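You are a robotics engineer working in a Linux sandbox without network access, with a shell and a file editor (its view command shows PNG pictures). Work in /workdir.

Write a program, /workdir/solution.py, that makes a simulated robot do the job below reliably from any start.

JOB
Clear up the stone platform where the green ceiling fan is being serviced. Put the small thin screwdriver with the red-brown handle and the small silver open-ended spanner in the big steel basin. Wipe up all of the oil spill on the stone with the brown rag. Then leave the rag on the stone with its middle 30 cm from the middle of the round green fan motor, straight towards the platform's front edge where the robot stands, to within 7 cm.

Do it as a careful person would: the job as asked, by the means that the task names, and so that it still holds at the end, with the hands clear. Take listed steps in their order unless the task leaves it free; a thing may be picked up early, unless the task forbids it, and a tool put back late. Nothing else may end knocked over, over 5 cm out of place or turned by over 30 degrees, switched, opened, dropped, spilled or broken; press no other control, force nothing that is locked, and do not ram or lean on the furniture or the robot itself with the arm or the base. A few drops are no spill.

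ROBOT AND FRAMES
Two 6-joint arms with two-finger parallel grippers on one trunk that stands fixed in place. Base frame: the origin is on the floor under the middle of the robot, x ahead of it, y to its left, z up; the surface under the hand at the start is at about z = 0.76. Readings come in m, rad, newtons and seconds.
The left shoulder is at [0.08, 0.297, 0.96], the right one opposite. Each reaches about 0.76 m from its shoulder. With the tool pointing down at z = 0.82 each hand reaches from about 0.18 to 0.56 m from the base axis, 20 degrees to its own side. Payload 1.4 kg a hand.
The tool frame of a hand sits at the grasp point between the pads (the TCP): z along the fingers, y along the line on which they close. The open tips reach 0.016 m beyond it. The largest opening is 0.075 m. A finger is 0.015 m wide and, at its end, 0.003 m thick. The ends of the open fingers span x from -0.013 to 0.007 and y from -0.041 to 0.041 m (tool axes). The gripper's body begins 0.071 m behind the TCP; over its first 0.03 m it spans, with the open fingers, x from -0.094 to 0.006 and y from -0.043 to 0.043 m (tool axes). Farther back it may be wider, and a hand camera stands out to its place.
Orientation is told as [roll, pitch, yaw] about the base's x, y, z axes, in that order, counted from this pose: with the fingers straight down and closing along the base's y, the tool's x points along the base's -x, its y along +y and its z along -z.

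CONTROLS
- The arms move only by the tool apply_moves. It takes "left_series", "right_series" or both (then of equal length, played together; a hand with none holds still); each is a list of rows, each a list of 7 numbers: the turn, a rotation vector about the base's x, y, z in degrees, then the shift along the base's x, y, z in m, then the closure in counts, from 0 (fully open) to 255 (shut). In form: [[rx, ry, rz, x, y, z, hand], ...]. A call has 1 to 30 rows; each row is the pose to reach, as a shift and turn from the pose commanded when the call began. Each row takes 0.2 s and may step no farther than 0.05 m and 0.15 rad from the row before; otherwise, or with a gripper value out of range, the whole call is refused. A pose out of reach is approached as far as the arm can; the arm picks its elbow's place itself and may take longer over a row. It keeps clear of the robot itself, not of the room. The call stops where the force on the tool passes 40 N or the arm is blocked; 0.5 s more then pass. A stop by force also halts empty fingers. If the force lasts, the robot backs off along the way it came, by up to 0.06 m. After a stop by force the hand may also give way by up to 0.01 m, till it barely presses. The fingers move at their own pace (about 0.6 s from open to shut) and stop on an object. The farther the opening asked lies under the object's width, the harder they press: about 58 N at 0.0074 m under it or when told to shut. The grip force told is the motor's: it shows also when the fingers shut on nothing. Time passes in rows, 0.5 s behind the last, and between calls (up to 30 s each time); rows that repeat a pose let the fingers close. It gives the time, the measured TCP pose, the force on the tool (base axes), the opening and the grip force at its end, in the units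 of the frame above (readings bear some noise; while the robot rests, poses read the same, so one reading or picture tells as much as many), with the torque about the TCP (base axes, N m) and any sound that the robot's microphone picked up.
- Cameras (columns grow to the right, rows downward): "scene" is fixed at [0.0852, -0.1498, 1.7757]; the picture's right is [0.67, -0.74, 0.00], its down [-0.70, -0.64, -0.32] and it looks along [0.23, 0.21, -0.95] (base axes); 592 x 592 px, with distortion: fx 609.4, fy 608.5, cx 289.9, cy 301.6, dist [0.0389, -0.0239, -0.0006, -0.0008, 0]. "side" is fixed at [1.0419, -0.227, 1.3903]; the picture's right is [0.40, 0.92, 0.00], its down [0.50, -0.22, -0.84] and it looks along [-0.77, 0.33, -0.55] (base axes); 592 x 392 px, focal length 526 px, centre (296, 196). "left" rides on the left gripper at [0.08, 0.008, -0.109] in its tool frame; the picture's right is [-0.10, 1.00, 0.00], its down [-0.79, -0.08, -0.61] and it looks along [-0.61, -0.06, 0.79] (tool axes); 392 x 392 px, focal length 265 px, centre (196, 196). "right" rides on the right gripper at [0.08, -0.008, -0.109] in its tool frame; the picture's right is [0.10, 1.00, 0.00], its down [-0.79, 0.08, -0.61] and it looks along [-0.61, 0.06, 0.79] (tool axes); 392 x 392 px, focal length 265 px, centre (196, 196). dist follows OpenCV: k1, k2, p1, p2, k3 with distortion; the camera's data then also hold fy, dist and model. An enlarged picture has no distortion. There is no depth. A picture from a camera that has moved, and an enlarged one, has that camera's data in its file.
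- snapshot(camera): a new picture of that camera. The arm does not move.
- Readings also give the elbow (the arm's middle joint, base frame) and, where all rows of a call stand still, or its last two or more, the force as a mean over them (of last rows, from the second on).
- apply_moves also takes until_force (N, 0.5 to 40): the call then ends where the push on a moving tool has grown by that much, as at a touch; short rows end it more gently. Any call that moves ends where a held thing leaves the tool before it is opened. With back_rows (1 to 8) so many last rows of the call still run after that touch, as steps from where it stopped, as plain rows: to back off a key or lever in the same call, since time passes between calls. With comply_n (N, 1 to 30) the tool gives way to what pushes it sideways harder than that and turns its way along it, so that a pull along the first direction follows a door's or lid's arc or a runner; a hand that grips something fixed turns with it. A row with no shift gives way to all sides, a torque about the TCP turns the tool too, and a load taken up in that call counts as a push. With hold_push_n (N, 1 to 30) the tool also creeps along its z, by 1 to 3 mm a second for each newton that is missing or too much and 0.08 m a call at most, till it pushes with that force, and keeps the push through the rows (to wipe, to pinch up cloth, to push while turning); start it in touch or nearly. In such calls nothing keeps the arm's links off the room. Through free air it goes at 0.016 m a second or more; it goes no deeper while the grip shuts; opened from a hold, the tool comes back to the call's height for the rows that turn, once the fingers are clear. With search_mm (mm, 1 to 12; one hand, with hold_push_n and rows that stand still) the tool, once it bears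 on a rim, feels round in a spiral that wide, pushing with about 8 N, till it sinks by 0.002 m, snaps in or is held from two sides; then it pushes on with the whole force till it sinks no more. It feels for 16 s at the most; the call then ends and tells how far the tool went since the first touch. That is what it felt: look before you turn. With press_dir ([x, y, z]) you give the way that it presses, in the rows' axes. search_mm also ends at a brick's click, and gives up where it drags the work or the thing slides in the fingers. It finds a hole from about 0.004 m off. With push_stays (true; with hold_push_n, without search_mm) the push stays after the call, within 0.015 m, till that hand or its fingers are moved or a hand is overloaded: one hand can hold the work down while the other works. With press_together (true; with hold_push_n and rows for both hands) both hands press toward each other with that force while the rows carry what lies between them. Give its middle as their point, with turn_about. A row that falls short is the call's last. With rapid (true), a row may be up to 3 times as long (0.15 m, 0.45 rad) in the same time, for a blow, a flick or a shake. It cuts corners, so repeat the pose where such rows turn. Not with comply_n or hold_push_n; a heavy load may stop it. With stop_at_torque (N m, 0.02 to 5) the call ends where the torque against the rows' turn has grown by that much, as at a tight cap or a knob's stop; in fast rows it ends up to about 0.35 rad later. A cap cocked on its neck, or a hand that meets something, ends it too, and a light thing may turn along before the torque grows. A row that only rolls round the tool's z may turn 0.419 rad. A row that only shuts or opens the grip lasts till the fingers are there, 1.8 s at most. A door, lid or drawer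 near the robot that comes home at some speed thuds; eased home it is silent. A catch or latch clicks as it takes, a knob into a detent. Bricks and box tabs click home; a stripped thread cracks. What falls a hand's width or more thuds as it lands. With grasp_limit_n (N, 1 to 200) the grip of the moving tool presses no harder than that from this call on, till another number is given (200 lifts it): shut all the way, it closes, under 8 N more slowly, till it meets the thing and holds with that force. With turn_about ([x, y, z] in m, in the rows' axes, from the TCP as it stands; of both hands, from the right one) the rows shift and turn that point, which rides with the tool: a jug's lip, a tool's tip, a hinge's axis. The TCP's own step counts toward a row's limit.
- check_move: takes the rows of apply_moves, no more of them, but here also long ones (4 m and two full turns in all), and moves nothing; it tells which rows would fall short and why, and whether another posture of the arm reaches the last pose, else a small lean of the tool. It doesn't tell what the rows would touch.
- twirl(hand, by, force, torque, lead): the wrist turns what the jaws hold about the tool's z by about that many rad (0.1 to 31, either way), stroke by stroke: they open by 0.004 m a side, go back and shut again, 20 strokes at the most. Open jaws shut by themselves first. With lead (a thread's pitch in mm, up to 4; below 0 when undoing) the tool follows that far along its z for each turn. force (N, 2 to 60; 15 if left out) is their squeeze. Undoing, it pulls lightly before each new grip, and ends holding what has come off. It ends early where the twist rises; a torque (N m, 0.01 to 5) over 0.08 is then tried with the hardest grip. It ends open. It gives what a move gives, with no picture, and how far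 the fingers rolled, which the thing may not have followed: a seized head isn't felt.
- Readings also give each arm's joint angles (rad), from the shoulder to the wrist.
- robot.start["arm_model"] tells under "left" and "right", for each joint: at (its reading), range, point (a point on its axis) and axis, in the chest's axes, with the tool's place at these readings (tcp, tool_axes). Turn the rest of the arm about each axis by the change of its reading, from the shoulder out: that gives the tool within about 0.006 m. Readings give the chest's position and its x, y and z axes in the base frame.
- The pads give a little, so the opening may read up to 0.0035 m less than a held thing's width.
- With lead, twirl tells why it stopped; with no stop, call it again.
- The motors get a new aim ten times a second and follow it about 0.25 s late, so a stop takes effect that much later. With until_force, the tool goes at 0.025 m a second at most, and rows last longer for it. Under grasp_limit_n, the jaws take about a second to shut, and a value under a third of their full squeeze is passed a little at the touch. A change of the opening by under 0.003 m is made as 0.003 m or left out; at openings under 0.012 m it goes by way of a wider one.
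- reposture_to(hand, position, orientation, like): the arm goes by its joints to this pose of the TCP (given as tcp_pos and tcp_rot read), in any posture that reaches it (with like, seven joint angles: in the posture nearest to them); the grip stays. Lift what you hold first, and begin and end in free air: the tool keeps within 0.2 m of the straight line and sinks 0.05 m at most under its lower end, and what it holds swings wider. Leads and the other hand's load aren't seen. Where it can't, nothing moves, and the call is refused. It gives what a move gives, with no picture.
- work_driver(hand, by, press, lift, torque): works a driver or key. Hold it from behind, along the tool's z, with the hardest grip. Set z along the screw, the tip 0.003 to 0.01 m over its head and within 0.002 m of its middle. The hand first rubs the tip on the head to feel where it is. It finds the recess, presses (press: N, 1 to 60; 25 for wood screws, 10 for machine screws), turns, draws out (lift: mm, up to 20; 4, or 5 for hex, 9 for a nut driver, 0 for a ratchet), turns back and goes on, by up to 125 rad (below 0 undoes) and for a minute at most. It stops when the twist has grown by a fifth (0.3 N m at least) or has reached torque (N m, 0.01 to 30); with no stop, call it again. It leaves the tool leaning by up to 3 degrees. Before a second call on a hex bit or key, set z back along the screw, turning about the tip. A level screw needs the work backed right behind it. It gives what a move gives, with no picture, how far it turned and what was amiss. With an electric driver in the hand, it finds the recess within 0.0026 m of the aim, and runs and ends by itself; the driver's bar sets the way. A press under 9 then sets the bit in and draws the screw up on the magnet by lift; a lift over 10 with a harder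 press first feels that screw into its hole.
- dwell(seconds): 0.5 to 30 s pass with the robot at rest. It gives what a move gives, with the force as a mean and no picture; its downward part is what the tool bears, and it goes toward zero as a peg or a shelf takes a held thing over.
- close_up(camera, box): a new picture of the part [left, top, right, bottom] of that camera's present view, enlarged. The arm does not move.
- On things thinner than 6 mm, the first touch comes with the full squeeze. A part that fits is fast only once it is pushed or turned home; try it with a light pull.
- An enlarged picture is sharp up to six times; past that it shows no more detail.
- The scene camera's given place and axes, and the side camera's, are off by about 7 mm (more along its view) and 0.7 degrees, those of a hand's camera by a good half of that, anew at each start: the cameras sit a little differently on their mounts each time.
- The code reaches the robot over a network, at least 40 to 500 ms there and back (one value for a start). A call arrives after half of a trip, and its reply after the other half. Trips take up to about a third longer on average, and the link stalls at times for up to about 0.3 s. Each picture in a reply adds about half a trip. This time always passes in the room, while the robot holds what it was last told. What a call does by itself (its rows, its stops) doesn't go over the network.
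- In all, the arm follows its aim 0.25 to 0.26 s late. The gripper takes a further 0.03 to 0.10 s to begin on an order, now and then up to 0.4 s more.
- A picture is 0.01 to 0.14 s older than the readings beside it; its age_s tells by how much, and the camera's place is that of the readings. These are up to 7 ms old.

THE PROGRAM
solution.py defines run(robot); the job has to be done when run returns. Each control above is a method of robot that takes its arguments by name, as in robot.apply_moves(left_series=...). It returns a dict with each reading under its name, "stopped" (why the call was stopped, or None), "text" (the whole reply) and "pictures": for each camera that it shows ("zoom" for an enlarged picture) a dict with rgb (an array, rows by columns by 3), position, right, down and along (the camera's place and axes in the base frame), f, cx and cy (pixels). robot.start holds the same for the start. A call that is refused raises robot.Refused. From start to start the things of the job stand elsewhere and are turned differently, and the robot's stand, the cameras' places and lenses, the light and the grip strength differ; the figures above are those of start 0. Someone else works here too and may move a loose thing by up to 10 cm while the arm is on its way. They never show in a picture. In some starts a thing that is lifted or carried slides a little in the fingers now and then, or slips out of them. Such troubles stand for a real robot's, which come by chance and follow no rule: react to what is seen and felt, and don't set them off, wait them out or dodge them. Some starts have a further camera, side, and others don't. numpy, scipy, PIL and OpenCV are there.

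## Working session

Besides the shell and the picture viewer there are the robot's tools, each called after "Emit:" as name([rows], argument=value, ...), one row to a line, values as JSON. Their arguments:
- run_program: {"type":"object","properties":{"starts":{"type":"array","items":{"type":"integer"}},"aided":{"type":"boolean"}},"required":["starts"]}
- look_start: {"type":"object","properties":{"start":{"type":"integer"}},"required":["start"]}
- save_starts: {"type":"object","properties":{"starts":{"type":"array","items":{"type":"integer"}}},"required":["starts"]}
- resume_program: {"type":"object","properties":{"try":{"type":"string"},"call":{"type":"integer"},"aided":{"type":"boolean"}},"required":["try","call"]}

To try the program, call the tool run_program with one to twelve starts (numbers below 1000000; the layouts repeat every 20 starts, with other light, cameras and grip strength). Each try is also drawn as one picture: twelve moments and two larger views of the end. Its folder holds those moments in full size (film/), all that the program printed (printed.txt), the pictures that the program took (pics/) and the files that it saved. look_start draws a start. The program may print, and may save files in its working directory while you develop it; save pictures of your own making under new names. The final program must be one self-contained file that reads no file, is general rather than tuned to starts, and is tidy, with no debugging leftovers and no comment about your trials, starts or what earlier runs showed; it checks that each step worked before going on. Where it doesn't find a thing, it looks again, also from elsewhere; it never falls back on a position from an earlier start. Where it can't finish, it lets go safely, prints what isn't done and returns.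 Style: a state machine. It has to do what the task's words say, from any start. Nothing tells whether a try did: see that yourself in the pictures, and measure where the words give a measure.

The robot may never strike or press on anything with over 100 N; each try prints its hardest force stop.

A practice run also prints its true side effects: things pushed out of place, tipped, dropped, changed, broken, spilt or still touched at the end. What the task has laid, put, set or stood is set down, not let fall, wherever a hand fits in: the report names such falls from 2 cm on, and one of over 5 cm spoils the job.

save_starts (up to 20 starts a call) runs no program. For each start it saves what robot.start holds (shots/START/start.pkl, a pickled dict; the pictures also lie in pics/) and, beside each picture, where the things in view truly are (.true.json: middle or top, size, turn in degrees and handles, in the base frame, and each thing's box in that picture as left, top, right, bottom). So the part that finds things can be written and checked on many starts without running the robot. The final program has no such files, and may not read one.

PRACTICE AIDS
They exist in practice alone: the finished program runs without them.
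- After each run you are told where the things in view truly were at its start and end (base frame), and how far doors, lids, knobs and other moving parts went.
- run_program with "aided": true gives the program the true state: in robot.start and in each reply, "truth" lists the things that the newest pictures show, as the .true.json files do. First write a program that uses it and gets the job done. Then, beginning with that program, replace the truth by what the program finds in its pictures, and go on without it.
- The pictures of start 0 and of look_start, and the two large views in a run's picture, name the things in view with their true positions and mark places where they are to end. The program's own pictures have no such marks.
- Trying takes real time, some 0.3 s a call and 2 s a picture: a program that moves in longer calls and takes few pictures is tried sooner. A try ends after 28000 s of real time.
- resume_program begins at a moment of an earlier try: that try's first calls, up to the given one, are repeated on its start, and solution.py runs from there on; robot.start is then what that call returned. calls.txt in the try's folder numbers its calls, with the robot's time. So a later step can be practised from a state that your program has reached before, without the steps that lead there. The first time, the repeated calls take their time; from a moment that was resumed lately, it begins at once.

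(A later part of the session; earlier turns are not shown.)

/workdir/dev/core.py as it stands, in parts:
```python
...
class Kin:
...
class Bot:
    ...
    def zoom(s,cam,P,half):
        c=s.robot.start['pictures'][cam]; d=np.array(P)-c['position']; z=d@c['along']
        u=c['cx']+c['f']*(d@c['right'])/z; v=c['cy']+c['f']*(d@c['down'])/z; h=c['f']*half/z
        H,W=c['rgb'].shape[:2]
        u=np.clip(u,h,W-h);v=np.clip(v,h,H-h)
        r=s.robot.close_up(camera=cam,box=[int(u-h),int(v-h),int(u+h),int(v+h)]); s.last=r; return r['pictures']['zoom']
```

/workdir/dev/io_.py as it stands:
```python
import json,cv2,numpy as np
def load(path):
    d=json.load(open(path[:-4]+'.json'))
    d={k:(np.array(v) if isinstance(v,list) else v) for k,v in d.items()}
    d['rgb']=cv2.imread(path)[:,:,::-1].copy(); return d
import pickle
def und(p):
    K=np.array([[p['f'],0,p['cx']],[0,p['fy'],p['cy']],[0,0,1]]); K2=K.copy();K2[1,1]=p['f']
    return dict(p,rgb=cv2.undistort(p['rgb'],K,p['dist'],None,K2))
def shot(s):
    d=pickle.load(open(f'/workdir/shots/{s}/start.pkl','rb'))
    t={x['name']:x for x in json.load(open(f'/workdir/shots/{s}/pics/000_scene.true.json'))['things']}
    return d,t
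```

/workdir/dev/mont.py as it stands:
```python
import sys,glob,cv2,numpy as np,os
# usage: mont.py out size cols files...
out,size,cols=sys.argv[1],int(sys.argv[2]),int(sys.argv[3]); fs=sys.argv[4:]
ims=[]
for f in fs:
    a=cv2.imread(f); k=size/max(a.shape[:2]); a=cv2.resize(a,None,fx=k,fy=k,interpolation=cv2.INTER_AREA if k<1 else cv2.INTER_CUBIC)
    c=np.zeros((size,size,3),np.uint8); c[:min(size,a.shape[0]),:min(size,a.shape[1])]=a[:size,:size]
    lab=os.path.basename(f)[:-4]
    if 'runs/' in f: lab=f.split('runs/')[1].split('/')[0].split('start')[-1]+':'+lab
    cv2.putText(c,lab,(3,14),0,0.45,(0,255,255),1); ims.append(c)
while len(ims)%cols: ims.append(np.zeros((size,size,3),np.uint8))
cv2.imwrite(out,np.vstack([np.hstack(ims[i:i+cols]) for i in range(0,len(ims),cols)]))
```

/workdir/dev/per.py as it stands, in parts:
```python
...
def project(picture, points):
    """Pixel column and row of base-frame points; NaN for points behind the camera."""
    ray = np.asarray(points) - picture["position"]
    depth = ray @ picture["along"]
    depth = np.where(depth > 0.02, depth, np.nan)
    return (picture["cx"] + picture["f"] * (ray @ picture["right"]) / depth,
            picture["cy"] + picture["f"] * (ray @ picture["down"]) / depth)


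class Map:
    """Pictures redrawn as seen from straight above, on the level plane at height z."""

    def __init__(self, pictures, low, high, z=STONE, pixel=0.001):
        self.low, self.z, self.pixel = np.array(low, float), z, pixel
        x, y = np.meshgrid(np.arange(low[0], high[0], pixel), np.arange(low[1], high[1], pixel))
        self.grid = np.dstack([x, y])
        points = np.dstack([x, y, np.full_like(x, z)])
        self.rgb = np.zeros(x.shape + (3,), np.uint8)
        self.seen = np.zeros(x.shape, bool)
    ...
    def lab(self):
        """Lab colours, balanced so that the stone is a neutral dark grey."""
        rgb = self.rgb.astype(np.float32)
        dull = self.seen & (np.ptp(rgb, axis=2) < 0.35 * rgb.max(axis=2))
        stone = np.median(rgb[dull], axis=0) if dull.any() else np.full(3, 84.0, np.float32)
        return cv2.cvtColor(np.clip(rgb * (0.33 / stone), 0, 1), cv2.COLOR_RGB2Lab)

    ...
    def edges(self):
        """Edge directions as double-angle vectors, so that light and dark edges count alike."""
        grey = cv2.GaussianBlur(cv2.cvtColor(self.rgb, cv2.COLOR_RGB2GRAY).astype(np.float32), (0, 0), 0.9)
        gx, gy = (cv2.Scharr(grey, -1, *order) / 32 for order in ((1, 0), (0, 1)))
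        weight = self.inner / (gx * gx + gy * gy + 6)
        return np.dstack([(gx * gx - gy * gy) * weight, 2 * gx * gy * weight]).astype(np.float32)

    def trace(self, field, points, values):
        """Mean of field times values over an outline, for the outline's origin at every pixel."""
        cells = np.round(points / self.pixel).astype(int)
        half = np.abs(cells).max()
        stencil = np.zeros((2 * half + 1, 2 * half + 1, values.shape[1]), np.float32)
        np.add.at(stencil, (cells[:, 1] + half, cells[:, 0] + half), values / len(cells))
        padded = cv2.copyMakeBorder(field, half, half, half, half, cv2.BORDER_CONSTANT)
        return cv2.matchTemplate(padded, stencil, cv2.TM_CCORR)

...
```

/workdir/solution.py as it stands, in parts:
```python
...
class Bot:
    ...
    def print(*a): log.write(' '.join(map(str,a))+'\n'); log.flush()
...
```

View /workdir/start0/pics/000_scene.png

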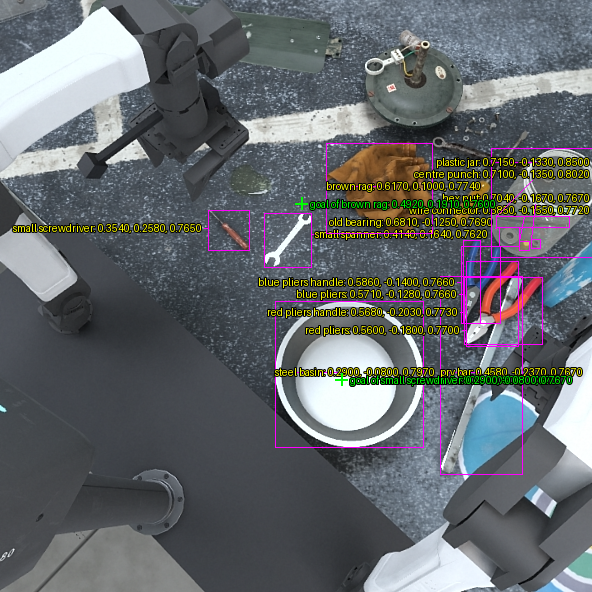

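View /workdir/dev/map28.png

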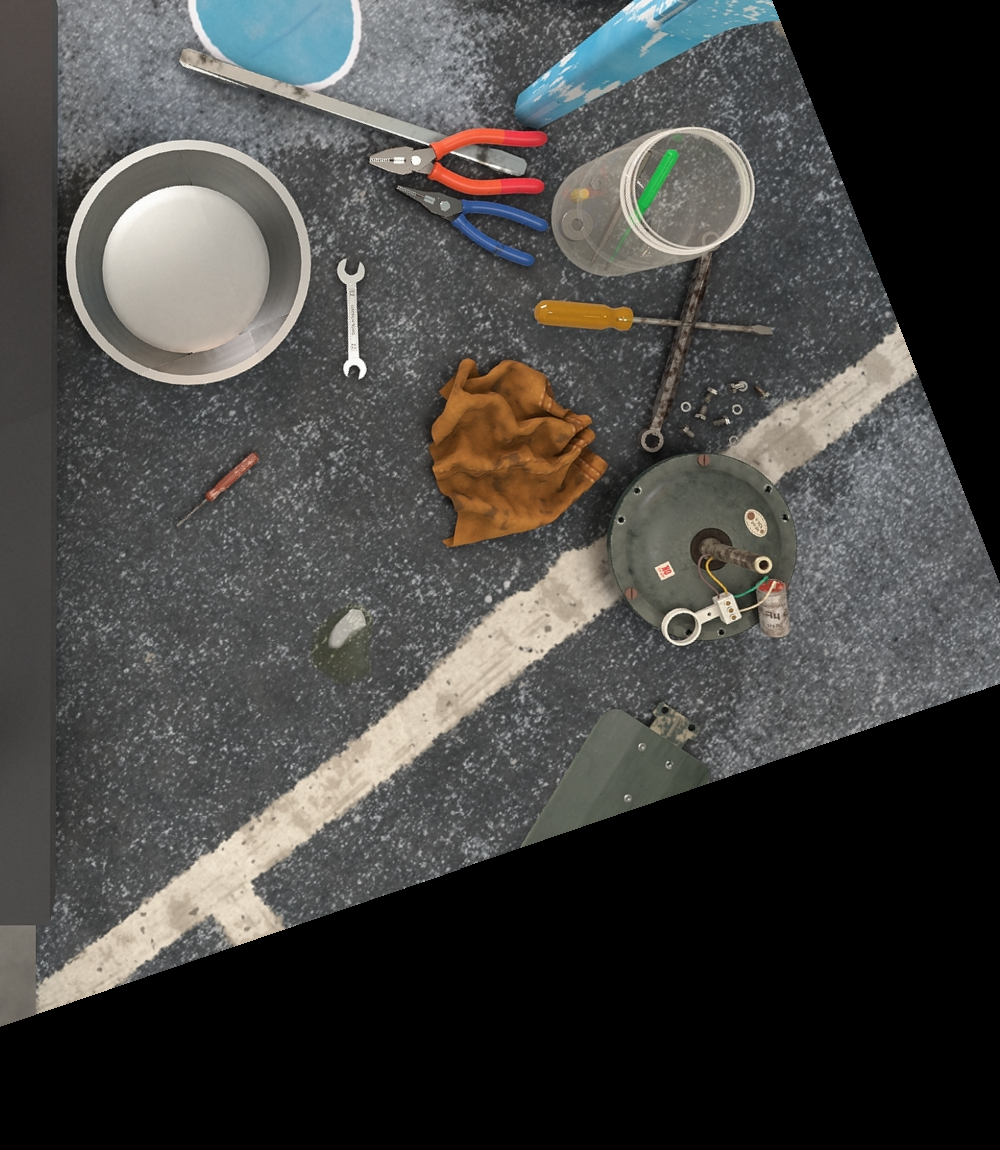

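```bash
cd /workdir; sed -n '/^def run/,$p' runs/004_start5/solution.py; ls runs/004_start5/pics/*.png | xargs -n1 basename | tr '\n' ' '; python3 dev/mont.py dev/v.png 300 4 runs/004_start5/pics/*zoom.png; python3 - <<'E'
import sys; sys.path.insert(0,'dev')
from io_ import *
d,t=shot(0); print(list(t)); print(t['brown rag']); print([k for k in d]); print({k:v for k,v in d['pictures']['scene'].items() if k!='rgb'})
E
```

```text
def run(robot):
    b=Bot(robot)
    b.park('right')
    rag=np.array(b.truth('brown rag',robot.start)['centre']); oil=np.array(b.truth('platform middle',robot.start)['top'])
    az=np.arctan2(rag[1]-0.3,rag[0]-0.06)
    R=attitude(az,np.radians(32))
    b.swing('left',[rag[0]-0.03,rag[1],0.93],R)
    b.line('left',[rag[0],rag[1],0.80],R)
    b.play('left',[b.pose('left')]*8,hold_push_n=4,press_dir=[0,0,-1])
    b.set_grip('left',255)
    b.line('left',[rag[0]-0.03,rag[1],0.92],R)
    R=attitude(0,np.radians(10))
    for k in range(4):
        b.swing('left',[oil[0],oil[1],0.92],R)
        b.line('left',[oil[0],oil[1],0.80],R)
        b.play('left',[b.pose('left')]*8,hold_push_n=6,press_dir=[0,0,-1])
        p0,R0=b.pose('left')
        if k==1: pts=[p0+[0.04*np.sin(i*np.pi/6),0,0] for i in range(1,13)]
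        if k==2: pts=[p0+[0,0.04*np.sin(i*np.pi/6),0] for i in range(1,13)]
        if k==3: pts=[p0+[0.03*np.cos(i*np.pi/6),0.03*np.sin(i*np.pi/6),0] for i in range(1,25)]
        if k: b.play('left',[(p,R0) for p in pts],hold_push_n=6,press_dir=[0,0,-1])
        b.pic('left')
        b.line('left',[oil[0],oil[1],0.93],R)
        b.park('left')
        b.zoom('scene',oil,0.1)
    b.pic('scene')
    goal=oil+[-0.008,-0.109,0]
    b.swing('left',[goal[0],goal[1],0.92],R)
    b.line('left',[goal[0],goal[1],0.785],R)
    b.set_grip('left',0)
    b.line('left',[goal[0],goal[1],0.93],R)
    b.park('left')
    b.zoom('scene',goal,0.2)
000_left.png 000_right.png 000_scene.png 000_side.png 013_left.png 017_zoom.png 024_left.png 028_zoom.png 035_left.png 039_zoom.png 046_left.png 050_zoom.png 051_scene.png 059_zoom.png ['small spanner', 'steel basin', 'small screwdriver', 'brown rag', 'platform middle', 'pry bar', 'red pliers handle', 'red pliers', 'blue pliers handle', 'blue pliers', 'wire connector', 'old bearing', 'hex nut', 'centre punch', 'plastic jar', 'empty sack']
{'name': 'brown rag', 'centre': [0.617, 0.1, 0.774], 'corners': [[0.71, 0.117, 0.777], [0.554, 0.198, 0.764], [0.546, 0.043, 0.761], [0.647, 0.022, 0.762]], 'top_z': 0.8, 'own_corners': [[0.55, 0.193, 0.761], [0.546, 0.043, 0.761], [0.664, 0.049, 0.761], [0.697, 0.115, 0.761]], 'lies_open': 0.45, 'box': [326, 143, 432, 233]}
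['stopped', 'text', 'time', 'left_tcp_pos', 'left_tcp_rot', 'left_wrist_force', 'left_moment', 'left_grip_width', 'left_grip_force', 'left_joint angles', 'left_elbow', 'right_tcp_pos', 'right_tcp_rot', 'right_wrist_force', 'right_moment', 'right_grip_width', 'right_grip_force', 'right_joint angles', 'right_elbow', 'chest position', 'chest axes', 'pictures', 'arm_model']
{'position': array([ 0.0852, -0.1498,  1.7757]), 'right': array([ 0.6727, -0.7399,  0.    ]), 'down': array([-0.702 , -0.6383, -0.3157]), 'along': array([ 0.2336,  0.2124, -0.9489]), 'f': 609.4, 'cx': 289.9, 'cy': 301.6, 'fy': 608.5, 'dist': array([ 0.0389, -0.0239, -0.0006, -0.0008,  0.    ]), 'model': 'radial', 'age_s': 0.103}
```

View /workdir/dev/v.png

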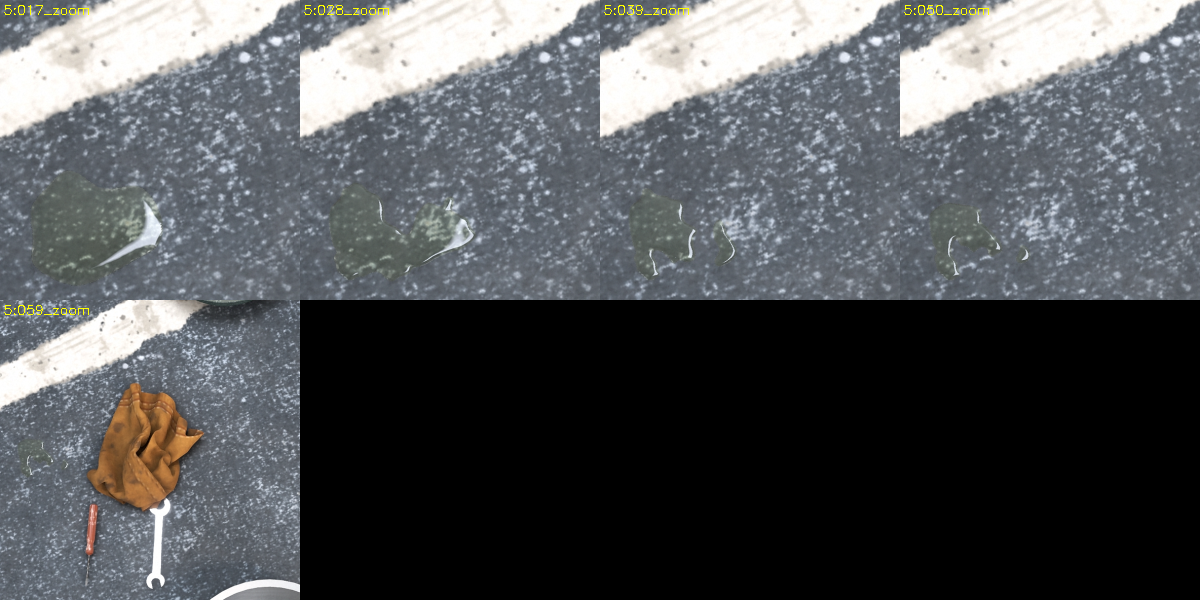

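```bash
cd /workdir; cat > dev/a_see.py <<'E'
"""Clear up the stone platform: two tools into the basin, wipe up the oil, lay the rag down.

Things are located on a top-down map drawn from the scene camera. Pictures of the hand cameras
are fitted to that map by the stone's speckles, which also tells where the hands truly are.
"""
import itertools
from collections import namedtuple

import cv2
import numpy as np
from scipy.spatial.transform import Rotation

STONE = 0.76
AREA = (np.array([0.17, -0.45]), np.array([1.10, 0.65]))
SHELF_EDGE, SHELF_TOP = 0.16, 0.866
RIM_Z, RIM_RADII, FLOOR_RADIUS = STONE + 0.075, (0.105, 0.114), 0.083
MOTOR_Z, MOTOR_RADIUS = STONE + 0.035, 0.09
TOOL_Z, RAG_Z = STONE + 0.004, STONE + 0.015
RAG_FROM_MOTOR = np.array([-0.30, 0.0])
SCREWDRIVER, SPANNER = "screwdriver", "spanner"

# A tool lies along angle and spans ends (behind, ahead), counted from the spot where it is gripped.
Tool = namedtuple("Tool", "spot angle ends")


def unit(angle):
    return np.array([np.cos(angle), np.sin(angle)])


def distance(a, b):
    return float(np.linalg.norm(np.asarray(a)[:2] - np.asarray(b)[:2]))


# ---------------------------------------------------------------- seeing

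def project(picture, points):
    """Pixel column and row of base-frame points; NaN for points behind the camera."""
    ray = np.asarray(points) - picture["position"]
    depth = ray @ picture["along"]
    depth = np.where(depth > 0.02, depth, np.nan)
    return (picture["cx"] + picture["f"] * (ray @ picture["right"]) / depth,
            picture["cy"] + picture["f"] * (ray @ picture["down"]) / depth)


def disc(size):
    return cv2.getStructuringElement(cv2.MORPH_ELLIPSE, (size, size))


def blobs(mask, bridge):
    """The largest connected parts of a mask, gaps of some pixels bridged."""
    closed = cv2.morphologyEx(mask.astype(np.uint8), cv2.MORPH_CLOSE, disc(bridge))
    _, labels, stats, _ = cv2.connectedComponentsWithStats(closed)
    for index in 1 + np.argsort(-stats[1:, cv2.CC_STAT_AREA])[:25]:
        yield labels == index


class Map:
    """Pictures redrawn as seen from straight above, on the level plane at height z."""

    def __init__(self, pictures, area, z=STONE, pixel=0.001):
        low, high = area
        self.pixel = pixel
        x, y = np.meshgrid(np.arange(low[0], high[0], pixel), np.arange(low[1], high[1], pixel))
        self.grid = np.dstack([x, y])
        points = np.dstack([x, y, np.full_like(x, z)])
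        self.rgb = np.zeros(x.shape + (3,), np.uint8)
        self.seen = np.zeros(x.shape, bool)
        for picture in pictures:
            u, v = (np.nan_to_num(c, nan=-9.0).astype(np.float32) for c in project(picture, points))
            rows, columns = picture["rgb"].shape[:2]
            inside = (u > -1) & (u < columns + 1) & (v > -1) & (v < rows + 1)
            warped = cv2.remap(picture["rgb"], u - 0.5, v - 0.5, cv2.INTER_LINEAR,
                               borderMode=cv2.BORDER_REPLICATE)
            self.rgb[inside] = warped[inside]
            self.seen |= inside
        self.inner = cv2.erode(self.seen.astype(np.uint8), disc(9)) > 0

    def within(self, centre, radius):
        return np.linalg.norm(self.grid - centre, axis=2) < radius

    def peak(self, score):
        cell = np.unravel_index(np.argmax(score), score.shape)
        return float(score[cell]), self.grid[cell]

    def grey(self, blur):
        grey = cv2.cvtColor(self.rgb, cv2.COLOR_RGB2GRAY).astype(np.float32)
        return cv2.GaussianBlur(grey, (0, 0), blur)

    def lab(self, blur=1.0):
        """Lab colours, balanced so that the stone is a neutral dark grey."""
        rgb = self.rgb.astype(np.float32)
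        dull = self.seen & (np.ptp(rgb, axis=2) < 0.35 * rgb.max(axis=2))
        stone = np.median(rgb[dull], axis=0) if dull.any() else np.full(3, 84.0, np.float32)
        rgb[~self.seen] = stone
        lab = cv2.cvtColor(np.clip(rgb * (0.33 / stone), 0, 1), cv2.COLOR_RGB2Lab)
        return cv2.split(cv2.GaussianBlur(lab, (0, 0), blur))

    def coloured(self, hues, chromas, blur=1.0):
        _, a, b = self.lab(blur)
        hue, chroma = np.degrees(np.arctan2(b, a)), np.hypot(a, b)
        return (hue > hues[0]) & (hue < hues[1]) & (chroma > chromas[0]) & (chroma < chromas[1])

    def edges(self):
        """Edge directions as double-angle vectors, so that light and dark edges count alike."""
        grey = self.grey(0.9)
        gx, gy = (cv2.Scharr(grey, -1, *order) / 32 for order in ((1, 0), (0, 1)))
        weight = self.inner / (gx * gx + gy * gy + 6)
        return np.dstack([(gx * gx - gy * gy) * weight, 2 * gx * gy * weight]).astype(np.float32)

    def trace(self, field, points, values):
        """Mean of field times values over an outline, for the outline's origin at every pixel."""
        cells = np.round(points / self.pixel).astype(int)
        half = np.abs(cells).max()
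        stencil = np.zeros((2 * half + 1, 2 * half + 1, values.shape[1]), np.float32)
        np.add.at(stencil, (cells[:, 1] + half, cells[:, 0] + half), values / len(cells))
        padded = cv2.copyMakeBorder(field, half, half, half, half, cv2.BORDER_CONSTANT)
        return cv2.matchTemplate(padded, stencil, cv2.TM_CCORR)

    def match(self, edges, points, normals):
        """How well the edges follow an outline: 1 at best, about 0 on bare stone."""
        return self.trace(edges, points, unit(2 * normals).T)

    def match_circle(self, edges, radius):
        """As match, over the part of a circle that is in view."""
        angles = np.radians(np.arange(0, 360, 0.5))
        points = radius * unit(angles).T
        in_view = self.trace(self.inner.astype(np.float32), points, np.ones((len(angles), 1)))
        return self.match(edges, points, angles) / np.maximum(in_view, 0.6)


def around(centre, half):
    return centre - half, centre + half
E
cat > dev/t.py <<'E'
import sys,glob,re; sys.path.insert(0,'/workdir/dev')
from a_see import *
from io_ import *
ims=[]
for s in (28,33,34,36,38,39):
    z=sorted(glob.glob(f'/workdir/runs/006_start{s}/pics/*zoom.png'))[:4]
    pics=[load(f) for f in z]
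    d,t=shot(s%20)
    m=Map(pics,AREA,pixel=0.002)
    L,a,b=m.lab(1.5)
    idx=(b-a)
    e=Map(pics,AREA,RIM_Z,0.002); E=e.edges()
    sc=np.minimum(*[e.match_circle(E,r) for r in RIM_RADII]); v,xy=e.peak(sc); sc[e.within(xy,0.03)]=0
    print(s,'basin %.2f'%v,(xy-t['steel basin']['centre'][:2]).round(3),'2nd %.2f'%sc.max())
    e=Map(pics,AREA,MOTOR_Z,0.002); E=e.edges()
    for r in (0.086,0.088,0.09,0.092):
        sc=e.match_circle(E,r); sc[e.within(xy,0.08)]=0; v,p=e.peak(sc); sc[e.within(p,0.03)]=0
        print('   motor',r,'%.2f'%v,(p-np.array(t['platform middle']['top'][:2])).round(3),'2nd %.2f'%sc.max())
    ims.append(np.vstack([m.rgb[:,:,::-1],cv2.cvtColor(np.clip(128+12*idx*(a<0),0,255).astype('u1'),cv2.COLOR_GRAY2BGR)]))
cv2.imwrite('/workdir/dev/v.png',np.hstack(ims[:4]))
E
python3 dev/t.py
```

```text
28 basin 0.98 [-0.004  0.   ] 2nd 0.36
   motor 0.086 0.58 [-0.126 -0.638] 2nd 0.44
   motor 0.088 0.56 [-0.124 -0.64 ] 2nd 0.47
   motor 0.09 0.61 [ 0.286 -0.108] 2nd 0.59
   motor 0.092 0.57 [-0.114 -0.65 ] 2nd 0.53
33 basin 0.99 [-0.006  0.   ] 2nd 0.39
   motor 0.086 0.55 [-0.116 -0.644] 2nd 0.51
   motor 0.088 0.58 [ 0.282 -0.108] 2nd 0.52
   motor 0.09 0.71 [ 0.284 -0.108] 2nd 0.55
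   motor 0.092 0.68 [ 0.286 -0.108] 2nd 0.53
34 basin 0.88 [ 0.    -0.012] 2nd 0.34
   motor 0.086 0.62 [-0.108 -0.646] 2nd 0.45
   motor 0.088 0.59 [-0.098 -0.658] 2nd 0.45
   motor 0.09 0.60 [-0.098 -0.66 ] 2nd 0.43
   motor 0.092 0.59 [-0.096 -0.662] 2nd 0.45
36 basin 0.99 [ 0.002 -0.006] 2nd 0.32
   motor 0.086 0.56 [ 0.304 -0.114] 2nd 0.54
   motor 0.088 0.53 [ 0.302 -0.118] 2nd 0.49
   motor 0.09 0.50 [ 0.308 -0.118] 2nd 0.49
   motor 0.092 0.64 [ 0.312 -0.116] 2nd 0.48
38 basin 0.98 [-0.002  0.012] 2nd 0.35
   motor 0.086 0.60 [-0.116 -0.638] 2nd 0.55
   motor 0.088 0.57 [-0.114 -0.64 ] 2nd 0.57
   motor 0.09 0.64 [ 0.292 -0.1  ] 2nd 0.59
   motor 0.092 0.67 [ 0.296 -0.1  ] 2nd 0.59
39 basin 0.96 [ 0.004 -0.008] 2nd 0.37
   motor 0.086 0.79 [-0.106 -0.664] 2nd 0.55
   motor 0.088 0.76 [-0.104 -0.666] 2nd 0.58
   motor 0.09 0.71 [-0.108 -0.668] 2nd 0.59
   motor 0.092 0.68 [-0.106 -0.67 ] 2nd 0.59
```

View /workdir/dev/v.png

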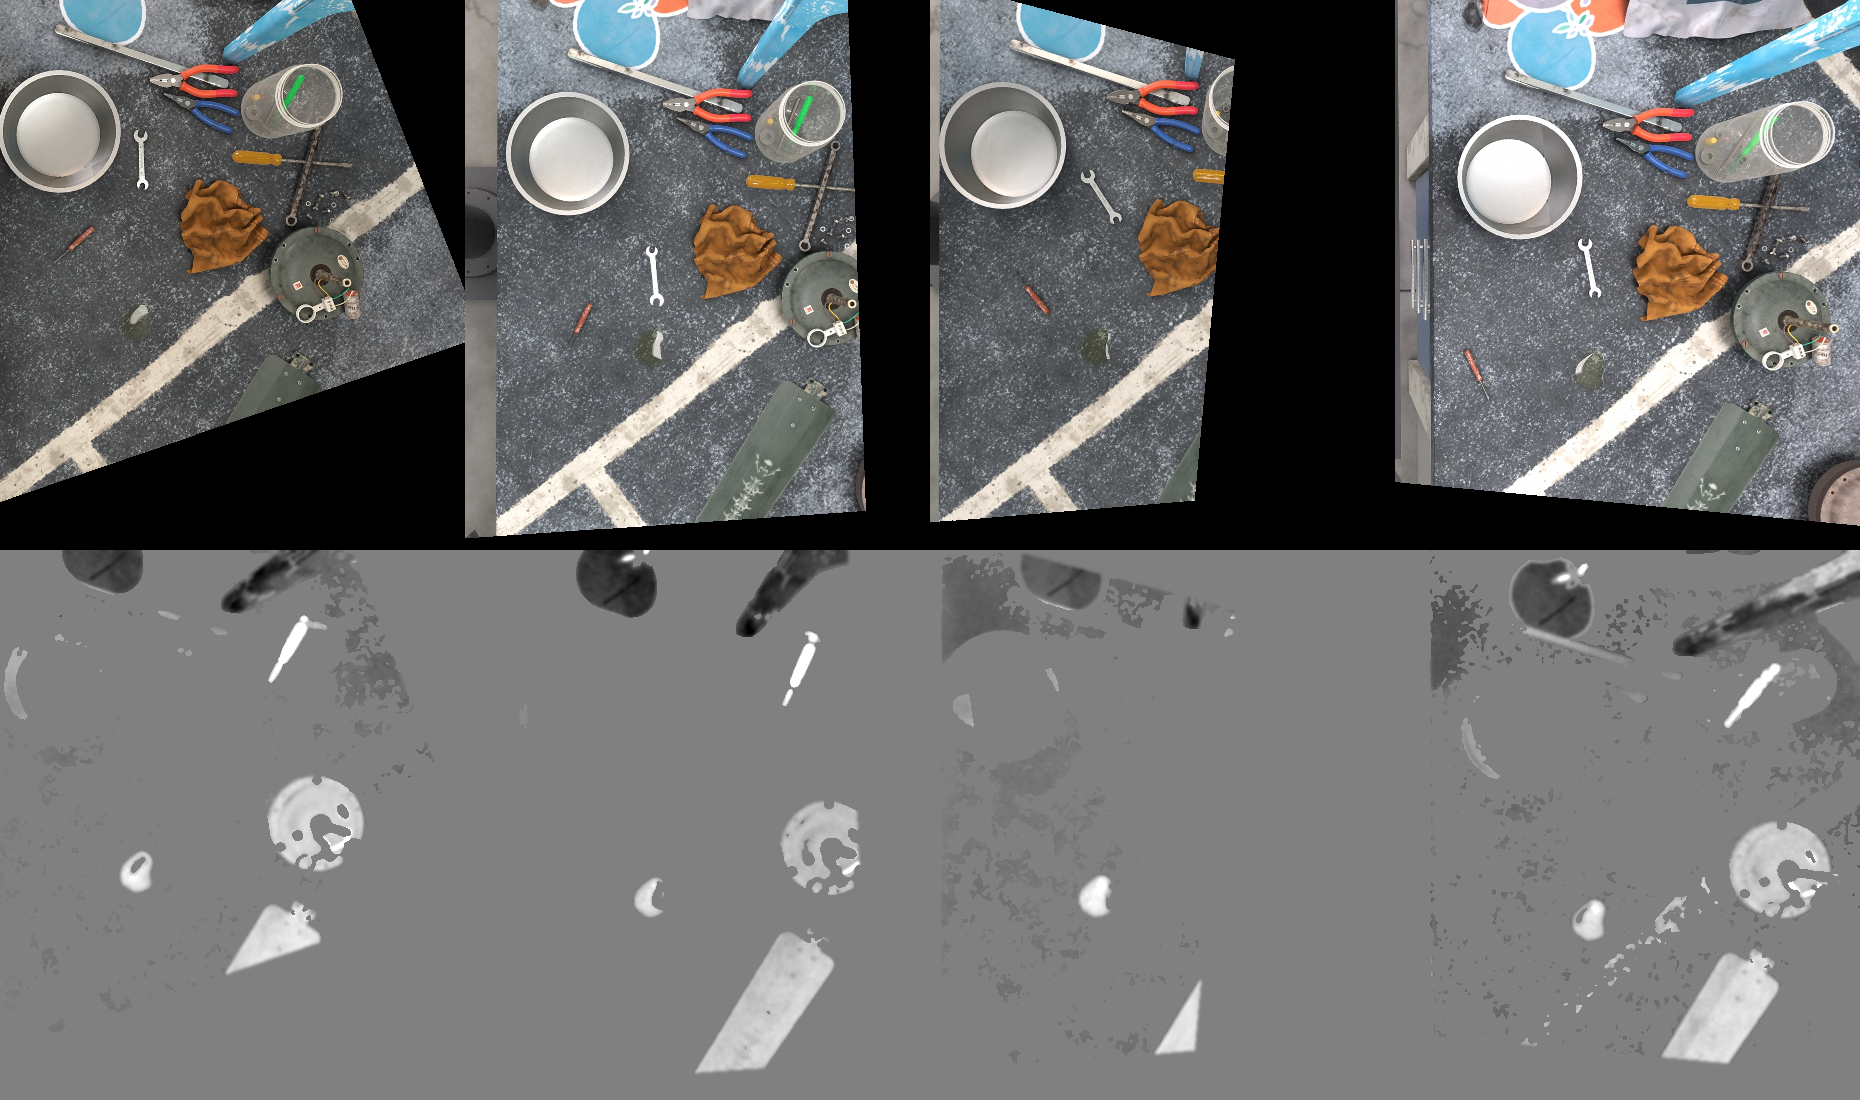

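```bash
cd /workdir; cat >> dev/a_see.py <<'E'


def find_basin(pictures, area=AREA):
    """The middle of the basin, by the inner and outer edge of its rim."""
    view = Map(pictures, area, RIM_Z, 0.002)
    edges = view.edges()
    score, centre = view.peak(np.minimum(*(view.match_circle(edges, r) for r in RIM_RADII)))
    return centre if score > 0.5 else None


def find_motor(pictures, area=AREA):
    """The middle of the fan motor: a dull green disc with no green round it."""
    view = Map(pictures, area, MOTOR_Z, 0.002)
    green = view.coloured((95, 200), (2.2, 16), 1.5).astype(np.float32)
    angles = np.radians(np.arange(0, 360, 2))

    def share(mask, radii):
        points = np.vstack([(MOTOR_RADIUS + r) * unit(angles).T for r in radii])
        return view.trace(mask, points, np.ones((len(points), 1)))

    inside, outside = (-0.03, -0.02, -0.012, -0.006), (0.008, 0.014, 0.02)
    in_view = share(view.inner.astype(np.float32), inside)
    fill = (share(green, inside) - 1.5 * share(green, outside)) / np.maximum(in_view, 0.7)
    outline = view.match_circle(view.edges(), MOTOR_RADIUS)
    score, centre = view.peak(np.minimum(fill, 0.6) + outline)
    return centre if score > 0.8 else None


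def find_rag(pictures, area=AREA):
    """The middle of the brown rag, if all of it is in view."""
    view = Map(pictures, area, RAG_Z, 0.002)
    brown = cv2.morphologyEx(view.coloured((48, 72), (14, 48)).astype(np.uint8), cv2.MORPH_OPEN, disc(5))
    for blob in blobs(brown, 7):
        if 0.004 < blob.sum() * view.pixel ** 2 < 0.06 and (blob & ~view.inner).sum() < 40:
            return view.grid[blob].mean(axis=0)
    return None


def oil_stain(view):
    return view.coloured((92, 150), (3.2, 20), 0.002 / view.pixel) & (view.lab()[0] < 62) & view.inner


def find_oil(pictures, other_things, area=AREA):
    """Points that outline the spill: an olive patch, wholly in view, that is none of the other things."""
    view = Map(pictures, area, STONE, 0.002)
    rim = cv2.erode(view.seen.astype(np.uint8), disc(15), borderValue=0) == 0
    for blob in blobs(oil_stain(view), 7):
        points = view.grid[blob]
        width, length = sorted(cv2.minAreaRect(points.astype(np.float32))[1])
        apart = all(distance(points.mean(axis=0), thing) > 0.12 for thing in other_things)
        if len(points) * view.pixel ** 2 > 0.0005 and width > 0.025 and length < 0.14:
            if apart and not (blob & rim).any():
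                return points
    return None


def find_screwdriver(pictures, area=AREA):
    """The small screwdriver, by the colour and size of its handle; ahead is where its blade points."""
    view = Map(pictures, area, TOOL_Z)
    for blob in blobs(view.coloured((18, 52), (10, 46)), 5):
        points = view.grid[blob]
        middle = points.mean(axis=0)
        axes = np.linalg.svd(points - middle, full_matrices=False)[2]
        low, high = np.percentile((points - middle) @ axes.T, (1, 99), axis=0)
        length, width = high - low
        filled = len(points) * view.pixel ** 2 > 0.6 * length * width
        if 0.052 < length < 0.082 and 0.005 < width < 0.017 and filled:
            spot = middle + axes[0] * (low[0] + high[0]) / 2
            angle = np.arctan2(axes[0][1], axes[0][0])
            angle = max((angle, angle + np.pi), key=lambda a: blade_score(pictures, spot, a))
            return Tool(spot, angle, (-0.034, 0.074))
    return None


def blade_score(pictures, handle, angle):
    """How clearly a thin blade leaves the handle in that direction."""
    view = Map(pictures, around(handle + 0.053 * unit(angle), 0.03), TOOL_Z, 0.0005)
    along = np.outer(np.arange(-0.016, 0.016, 0.0005), unit(angle))
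    blade = np.vstack([along + side * unit(angle + np.pi / 2) for side in (-0.0013, 0.0013)])
    score = view.match(view.edges(), blade, np.full(len(blade), angle + np.pi / 2))
    return score[view.within(handle + 0.053 * unit(angle), 0.003)].max()


def find_spanner(pictures, area=AREA, least=0.68):
    """The small spanner, by the outline of its silver shank and its two heads."""
    view = Map(pictures, area, TOOL_Z)
    edges = view.edges()
    light, a, b = view.lab(1.5)
    silver = (light > 38) & (np.hypot(a, b) < 14)
    along = np.arange(-0.034, 0.0341, 0.0005)
    arc = np.radians(np.r_[np.arange(55, 150, 3), -np.arange(55, 150, 3)])
    best, found = least, None
    for angle in np.radians(np.arange(0, 180, 3)):
        ahead, aside = unit(angle), unit(angle + np.pi / 2)
        shank = np.vstack([np.outer(along, ahead) + side * aside for side in (-0.0052, 0.0052)])
        head = 0.0497 * ahead + 0.013 * unit(angle + arc).T
        score, spot = view.peak(silver * np.minimum(
            view.match(edges, shank, np.full(len(shank), angle + np.pi / 2)),
            view.match(edges, np.vstack([head, -head]), np.tile(angle + arc, 2))))
        if score > best:
            best, found = score, Tool(spot, angle, (-0.061, 0.061))
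    return found
E
cat > dev/t.py <<'E'
import sys,glob,re,json; sys.path.insert(0,'/workdir/dev')
from a_see import *
from io_ import *
import multiprocessing as mp
cv2.setNumThreads(1)
def job(s):
    if s in (28,33,34,36,38,39):
        pics=[load(f) for f in sorted(glob.glob(f'/workdir/runs/006_start{s}/pics/*zoom.png'))[:4]]; d,t=shot(s%20)
    else:
        d,t=shot(s); pics=[und(d['pictures']['scene'])]
    t=dict(shot(s%20)[1],**t); t=dict(shot(40+s%20)[1],**t)
    c=lambda n: np.array(t[n]['centre'][:2]) if n in t else np.full(2,np.nan)
    f=lambda p,ref: '   none   ' if p is None else '%4.0f %4.0f '%tuple((p-ref)*1000)
    B=c('steel basin')
    b=find_basin(pics); m=find_motor(pics); r=find_rag(pics); o=find_oil(pics,[x for x in (b,m) if x is not None]); sd=find_screwdriver(pics)
    ang='' if sd is None else '%4.0f'%((np.degrees(sd.angle)-t['small screwdriver']['yaw']+90)%360-90)
    return f"{s:2d} basin {f(b,B)} motor {f(m,B+[0.503,0.272])} rag {f(r,c('brown rag'))} oil {f(None if o is None else o.mean(0),B+[0.15,0.385])} {'' if o is None else np.ptp(o,axis=0).round(3)} sd {f(sd and sd.spot,c('small screwdriver'))} {ang}"
with mp.Pool() as P: print('\n'.join(P.map(job,[28,33,34,36,38,39]+list(range(20))+list(range(40,60)))))
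E
nproc; time python3 dev/t.py
```

```text
2
28 basin   -4    0  motor   -7    0  rag  -13    1  oil    3   -8  [0.06  0.076] sd    9  -16     0
33 basin   -6    0  motor   -9    0  rag  -15    2  oil   -6   -9  [0.054 0.074] sd   -1  -20     0
34 basin    0  -12  motor    none    rag    none    oil   10  -12  [0.06  0.078] sd   11    8     0
36 basin    2   -6  motor   15  -10  rag    4   -6  oil   19  -14  [0.058 0.078] sd   -1  -24    -1
38 basin   -2   12  motor   -1    8  rag   -7   11  oil    9    4  [0.058 0.074] sd   13    2    -1
39 basin    4   -8  motor    5    0  rag    3   -3  oil   14  -11  [0.06  0.076] sd   14   10     1
 0 basin    4   -6  motor   15   -4  rag    5   -3  oil   19  -11  [0.062 0.076] sd    6  -24    -1
 1 basin    2  -10  motor   11  -10  rag    1   -8  oil  359 -526  [0.048 0.086] sd   11  -29     0
 2 basin   -8    6  motor   -7    6  rag  -15    7  oil   -0    9  [0.058 0.076] sd    6    9    -2
 3 basin   -2   12  motor   -5   18  rag   -8   17  oil    4    6  [0.056 0.072] sd  -19   28     0
 4 basin    0   -8  motor    7   -8  rag   -3   -7  oil   12  -14  [0.058 0.072] sd    4   13    -1
 5 basin  -10   10  motor   -7   20  rag  -15   18  oil   -4    7  [0.06  0.072] sd    5   19     1
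 6 basin   -6   -2  motor  -11   -4  rag  -15   -3  oil    3  -10  [0.074 0.088] sd   -4  -25     0
 7 basin    8   -4  motor    7   -2  rag    2   -4  oil   18  -13  [0.058 0.076] sd    1   15     1
 8 basin  -14  -14  motor   -9  -12  rag  -18  -12  oil   -6  -17  [0.058 0.076] sd   -1  -28     1
 9 basin   12    2  motor    none    rag    5    4  oil   19   -5  [0.058 0.076] sd   17  -16     0
10 basin   -2   -2  motor    9  -12  rag   -2   -6  oil   18  -11  [0.058 0.074] sd   19  -17    -1
11 basin  -16    2  motor  -13    6  rag  -22    6  oil   -8   -3  [0.06  0.074] sd   -2   15     0
12 basin    8    6  motor   11   10  rag    3    9  oil   18    0  [0.056 0.074] sd    9   27     0
13 basin   16    2  motor   23    2  rag   16    3  oil   30   -5  [0.058 0.076] sd   26  -15    -0
14 basin   -8   16  motor    none    rag   -6   19  oil    7   13  [0.062 0.078] sd    6   35    -0
15 basin    6   18  motor    none    rag    2   22  oil   16   16  [0.062 0.08 ] sd   14   39    -0
16 basin    6    4  motor    none    rag    none    oil    6  -12  [0.058 0.076] sd   -7  -24     0
17 basin   -4  -16  motor   -5  -14  rag  -11  -14  oil    3  -25  [0.058 0.074] sd  -19   -2     1
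18 basin   -6   10  motor   -3    8  rag  -10   10  oil    5    3  [0.06  0.078] sd    8   -1    -0
19 basin  -20  -12  motor    none    rag  -20   -6  oil   -9  -15  [0.06  0.078] sd    none    
40 basin  -12    2  motor    none    rag    none    oil    6    1  [0.06  0.082] sd   -8  -11    -1
41 basin    8    0  motor    none    rag    none    oil   16   -4  [0.06 0.08] sd   11  -17     0
42 basin   12    8  motor   13   12  rag    8   12  oil   23    5  [0.056 0.076] sd   31   18     1
43 basin   12   10  motor   13    8  rag    6   10  oil   17   -1  [0.056 0.076] sd   -3   20     0
44 basin    6   14  motor   17   18  rag    7   22  oil   18   17  [0.058 0.074] sd    8   40     1
45 basin   12  -12  motor   15  -10  rag   10  -10  oil   24  -17  [0.06  0.076] sd   31   -4     0
46 basin   -4    8  motor   -5    4  rag   -9    8  oil    5    1  [0.07  0.088] sd   -0  -13    -0
47 basin    4   12  motor    5   16  rag   -1   14  oil   13    7  [0.06  0.076] sd   -6   31     1
48 basin    0  -10  motor    7  -14  rag    1  -11  oil   21  -22  [0.058 0.076] sd   18  -22    -0
49 basin    8    0  motor    9    2  rag    1    4  oil  345 -534  [0.098 0.12 ] sd   12  -19     1
50 basin    0  -18  motor    5  -18  rag   -4  -17  oil   20  -30  [0.038 0.074] sd   15  -32    -0
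51 basin   10   -8  motor   13   -2  rag    7   -3  oil   19  -13  [0.058 0.076] sd   25    4     1
52 basin   -8    0  motor   -3    0  rag  -12    1  oil    4   -7  [0.056 0.072] sd   -4   20    -0
53 basin  -14   10  motor  -13    8  rag  -20   11  oil  332 -514  [0.11  0.114] sd   -6  -10    -0
54 basin    0    4  motor    1    2  rag   -6    3  oil   12   -6  [0.06  0.076] sd   14   18    -0
55 basin   -6    2  motor    none    rag  -11    0  oil    5   -8  [0.058 0.078] sd    4   17   179
56 basin    0  -14  motor    none    rag   -1  -12  oil   12  -19  [0.06  0.078] sd   -9  -29    -0
57 basin    0   -2  motor   -1    4  rag   -7    4  oil    6   -9  [0.056 0.072] sd  -13   13     1
58 basin  -16    2  motor    none    rag  -20    7  oil   -6   -4  [0.06 0.08] sd   -1  -10     0
59 basin    2   10  motor   -1   20  rag   -6   17  oil    6    6  [0.06  0.078] sd    9   25     2
real	0m16.789s
user	0m30.323s
sys	0m1.583s
```

```bash
cd /workdir; F=""; for s in 28 33 36; do L=($(ls runs/006_start$s/pics/*.png | grep -E "left|right" | grep -v 000_)); F="$F ${L[0]} ${L[1]} ${L[3]} ${L[5]} ${L[8]} ${L[11]}"; done; python3 dev/mont.py dev/v.png 260 6 $F
```

```text
(no output)
```

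View /workdir/dev/v.png

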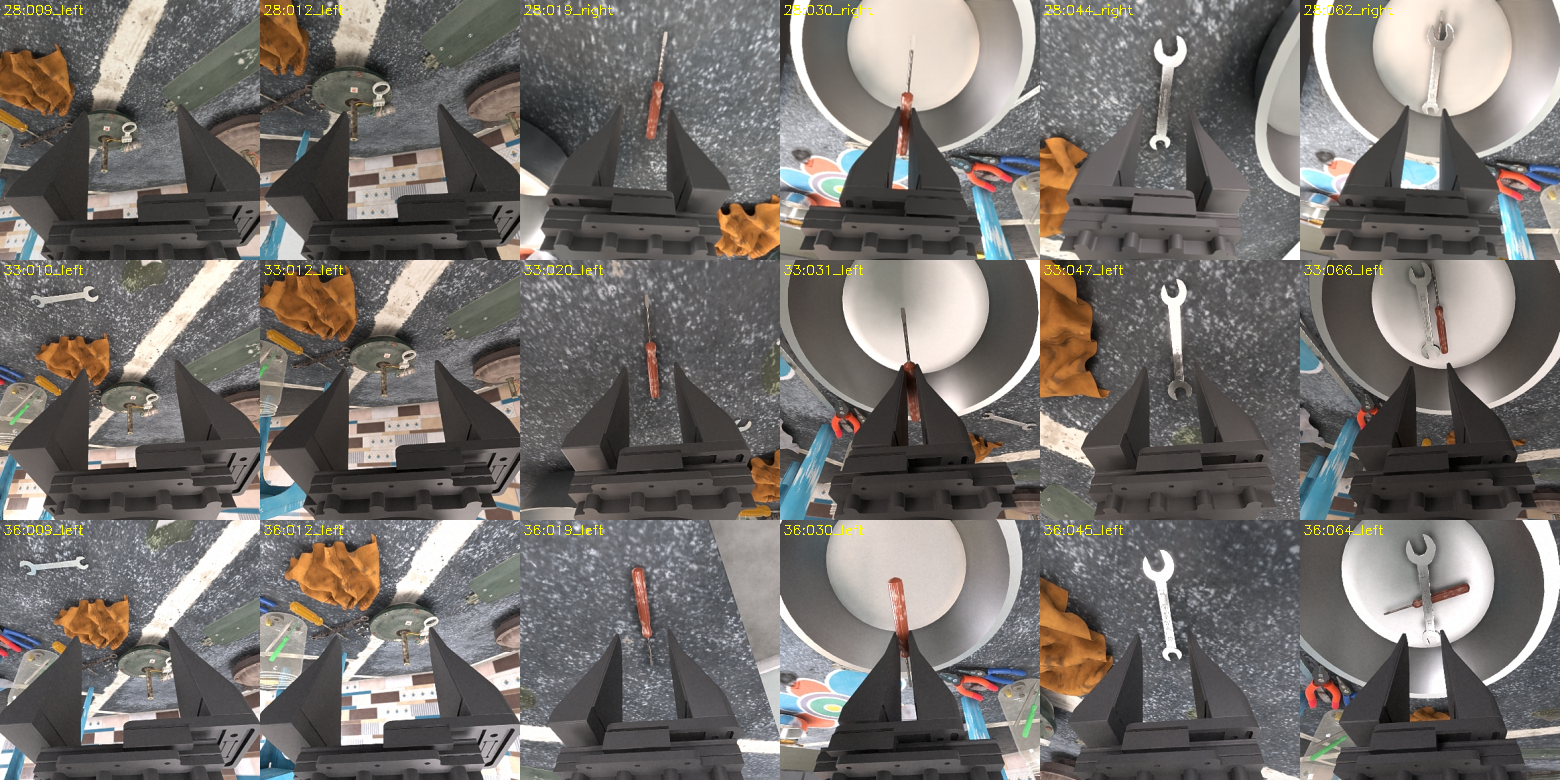

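```bash
cd /workdir; head -12 runs/006_start28/calls.txt | cut -c1-260; python3 -c "import scipy,cv2,numpy;print(scipy.__version__,cv2.__version__,numpy.__version__)"; python3 - <<'E'
import sys; sys.path.insert(0,'dev')
from io_ import *
from core import *
d,t=shot(0)
for s in ('left','right'):
    K=Kin(d,s); print(K.base,K.sh,K.l1,K.l2,K.l3,K.w,np.degrees(K.lo).round(),np.degrees(K.hi).round())
E
```

```text
1 2.2 s apply_moves
2 5.2 s apply_moves
3 5.3 s close_up
4 5.5 s close_up
5 5.7 s close_up
6 5.8 s close_up
7 9.1 s apply_moves
8 9.2 s snapshot
9 10.2 s apply_moves
10 10.4 s snapshot
11 14.2 s apply_moves
12 19.8 s apply_moves
1.16.1 4.12.0 2.3.5
[0.0598 0.3   ] [0.01996998 0.9601    ] 0.2640125943965553 0.252243473651946 0.07400147906430314 [-4.39944943e-02 -3.47591851e-05 -1.66372585e-01] [-173.  -88.  -12. -254.  -88. -118.] [148. 118. 161. -78.  88. 118.]
[ 0.0598 -0.3   ] [0.02000025 0.9601    ] 0.26399321960989836 0.25220271608370914 0.07401458383436887 [-4.39797030e-02 -4.11027944e-05 -1.66260814e-01] [-148.  -88.  -12. -254.  -88. -118.] [173. 118. 161. -78.  88. 118.]
```

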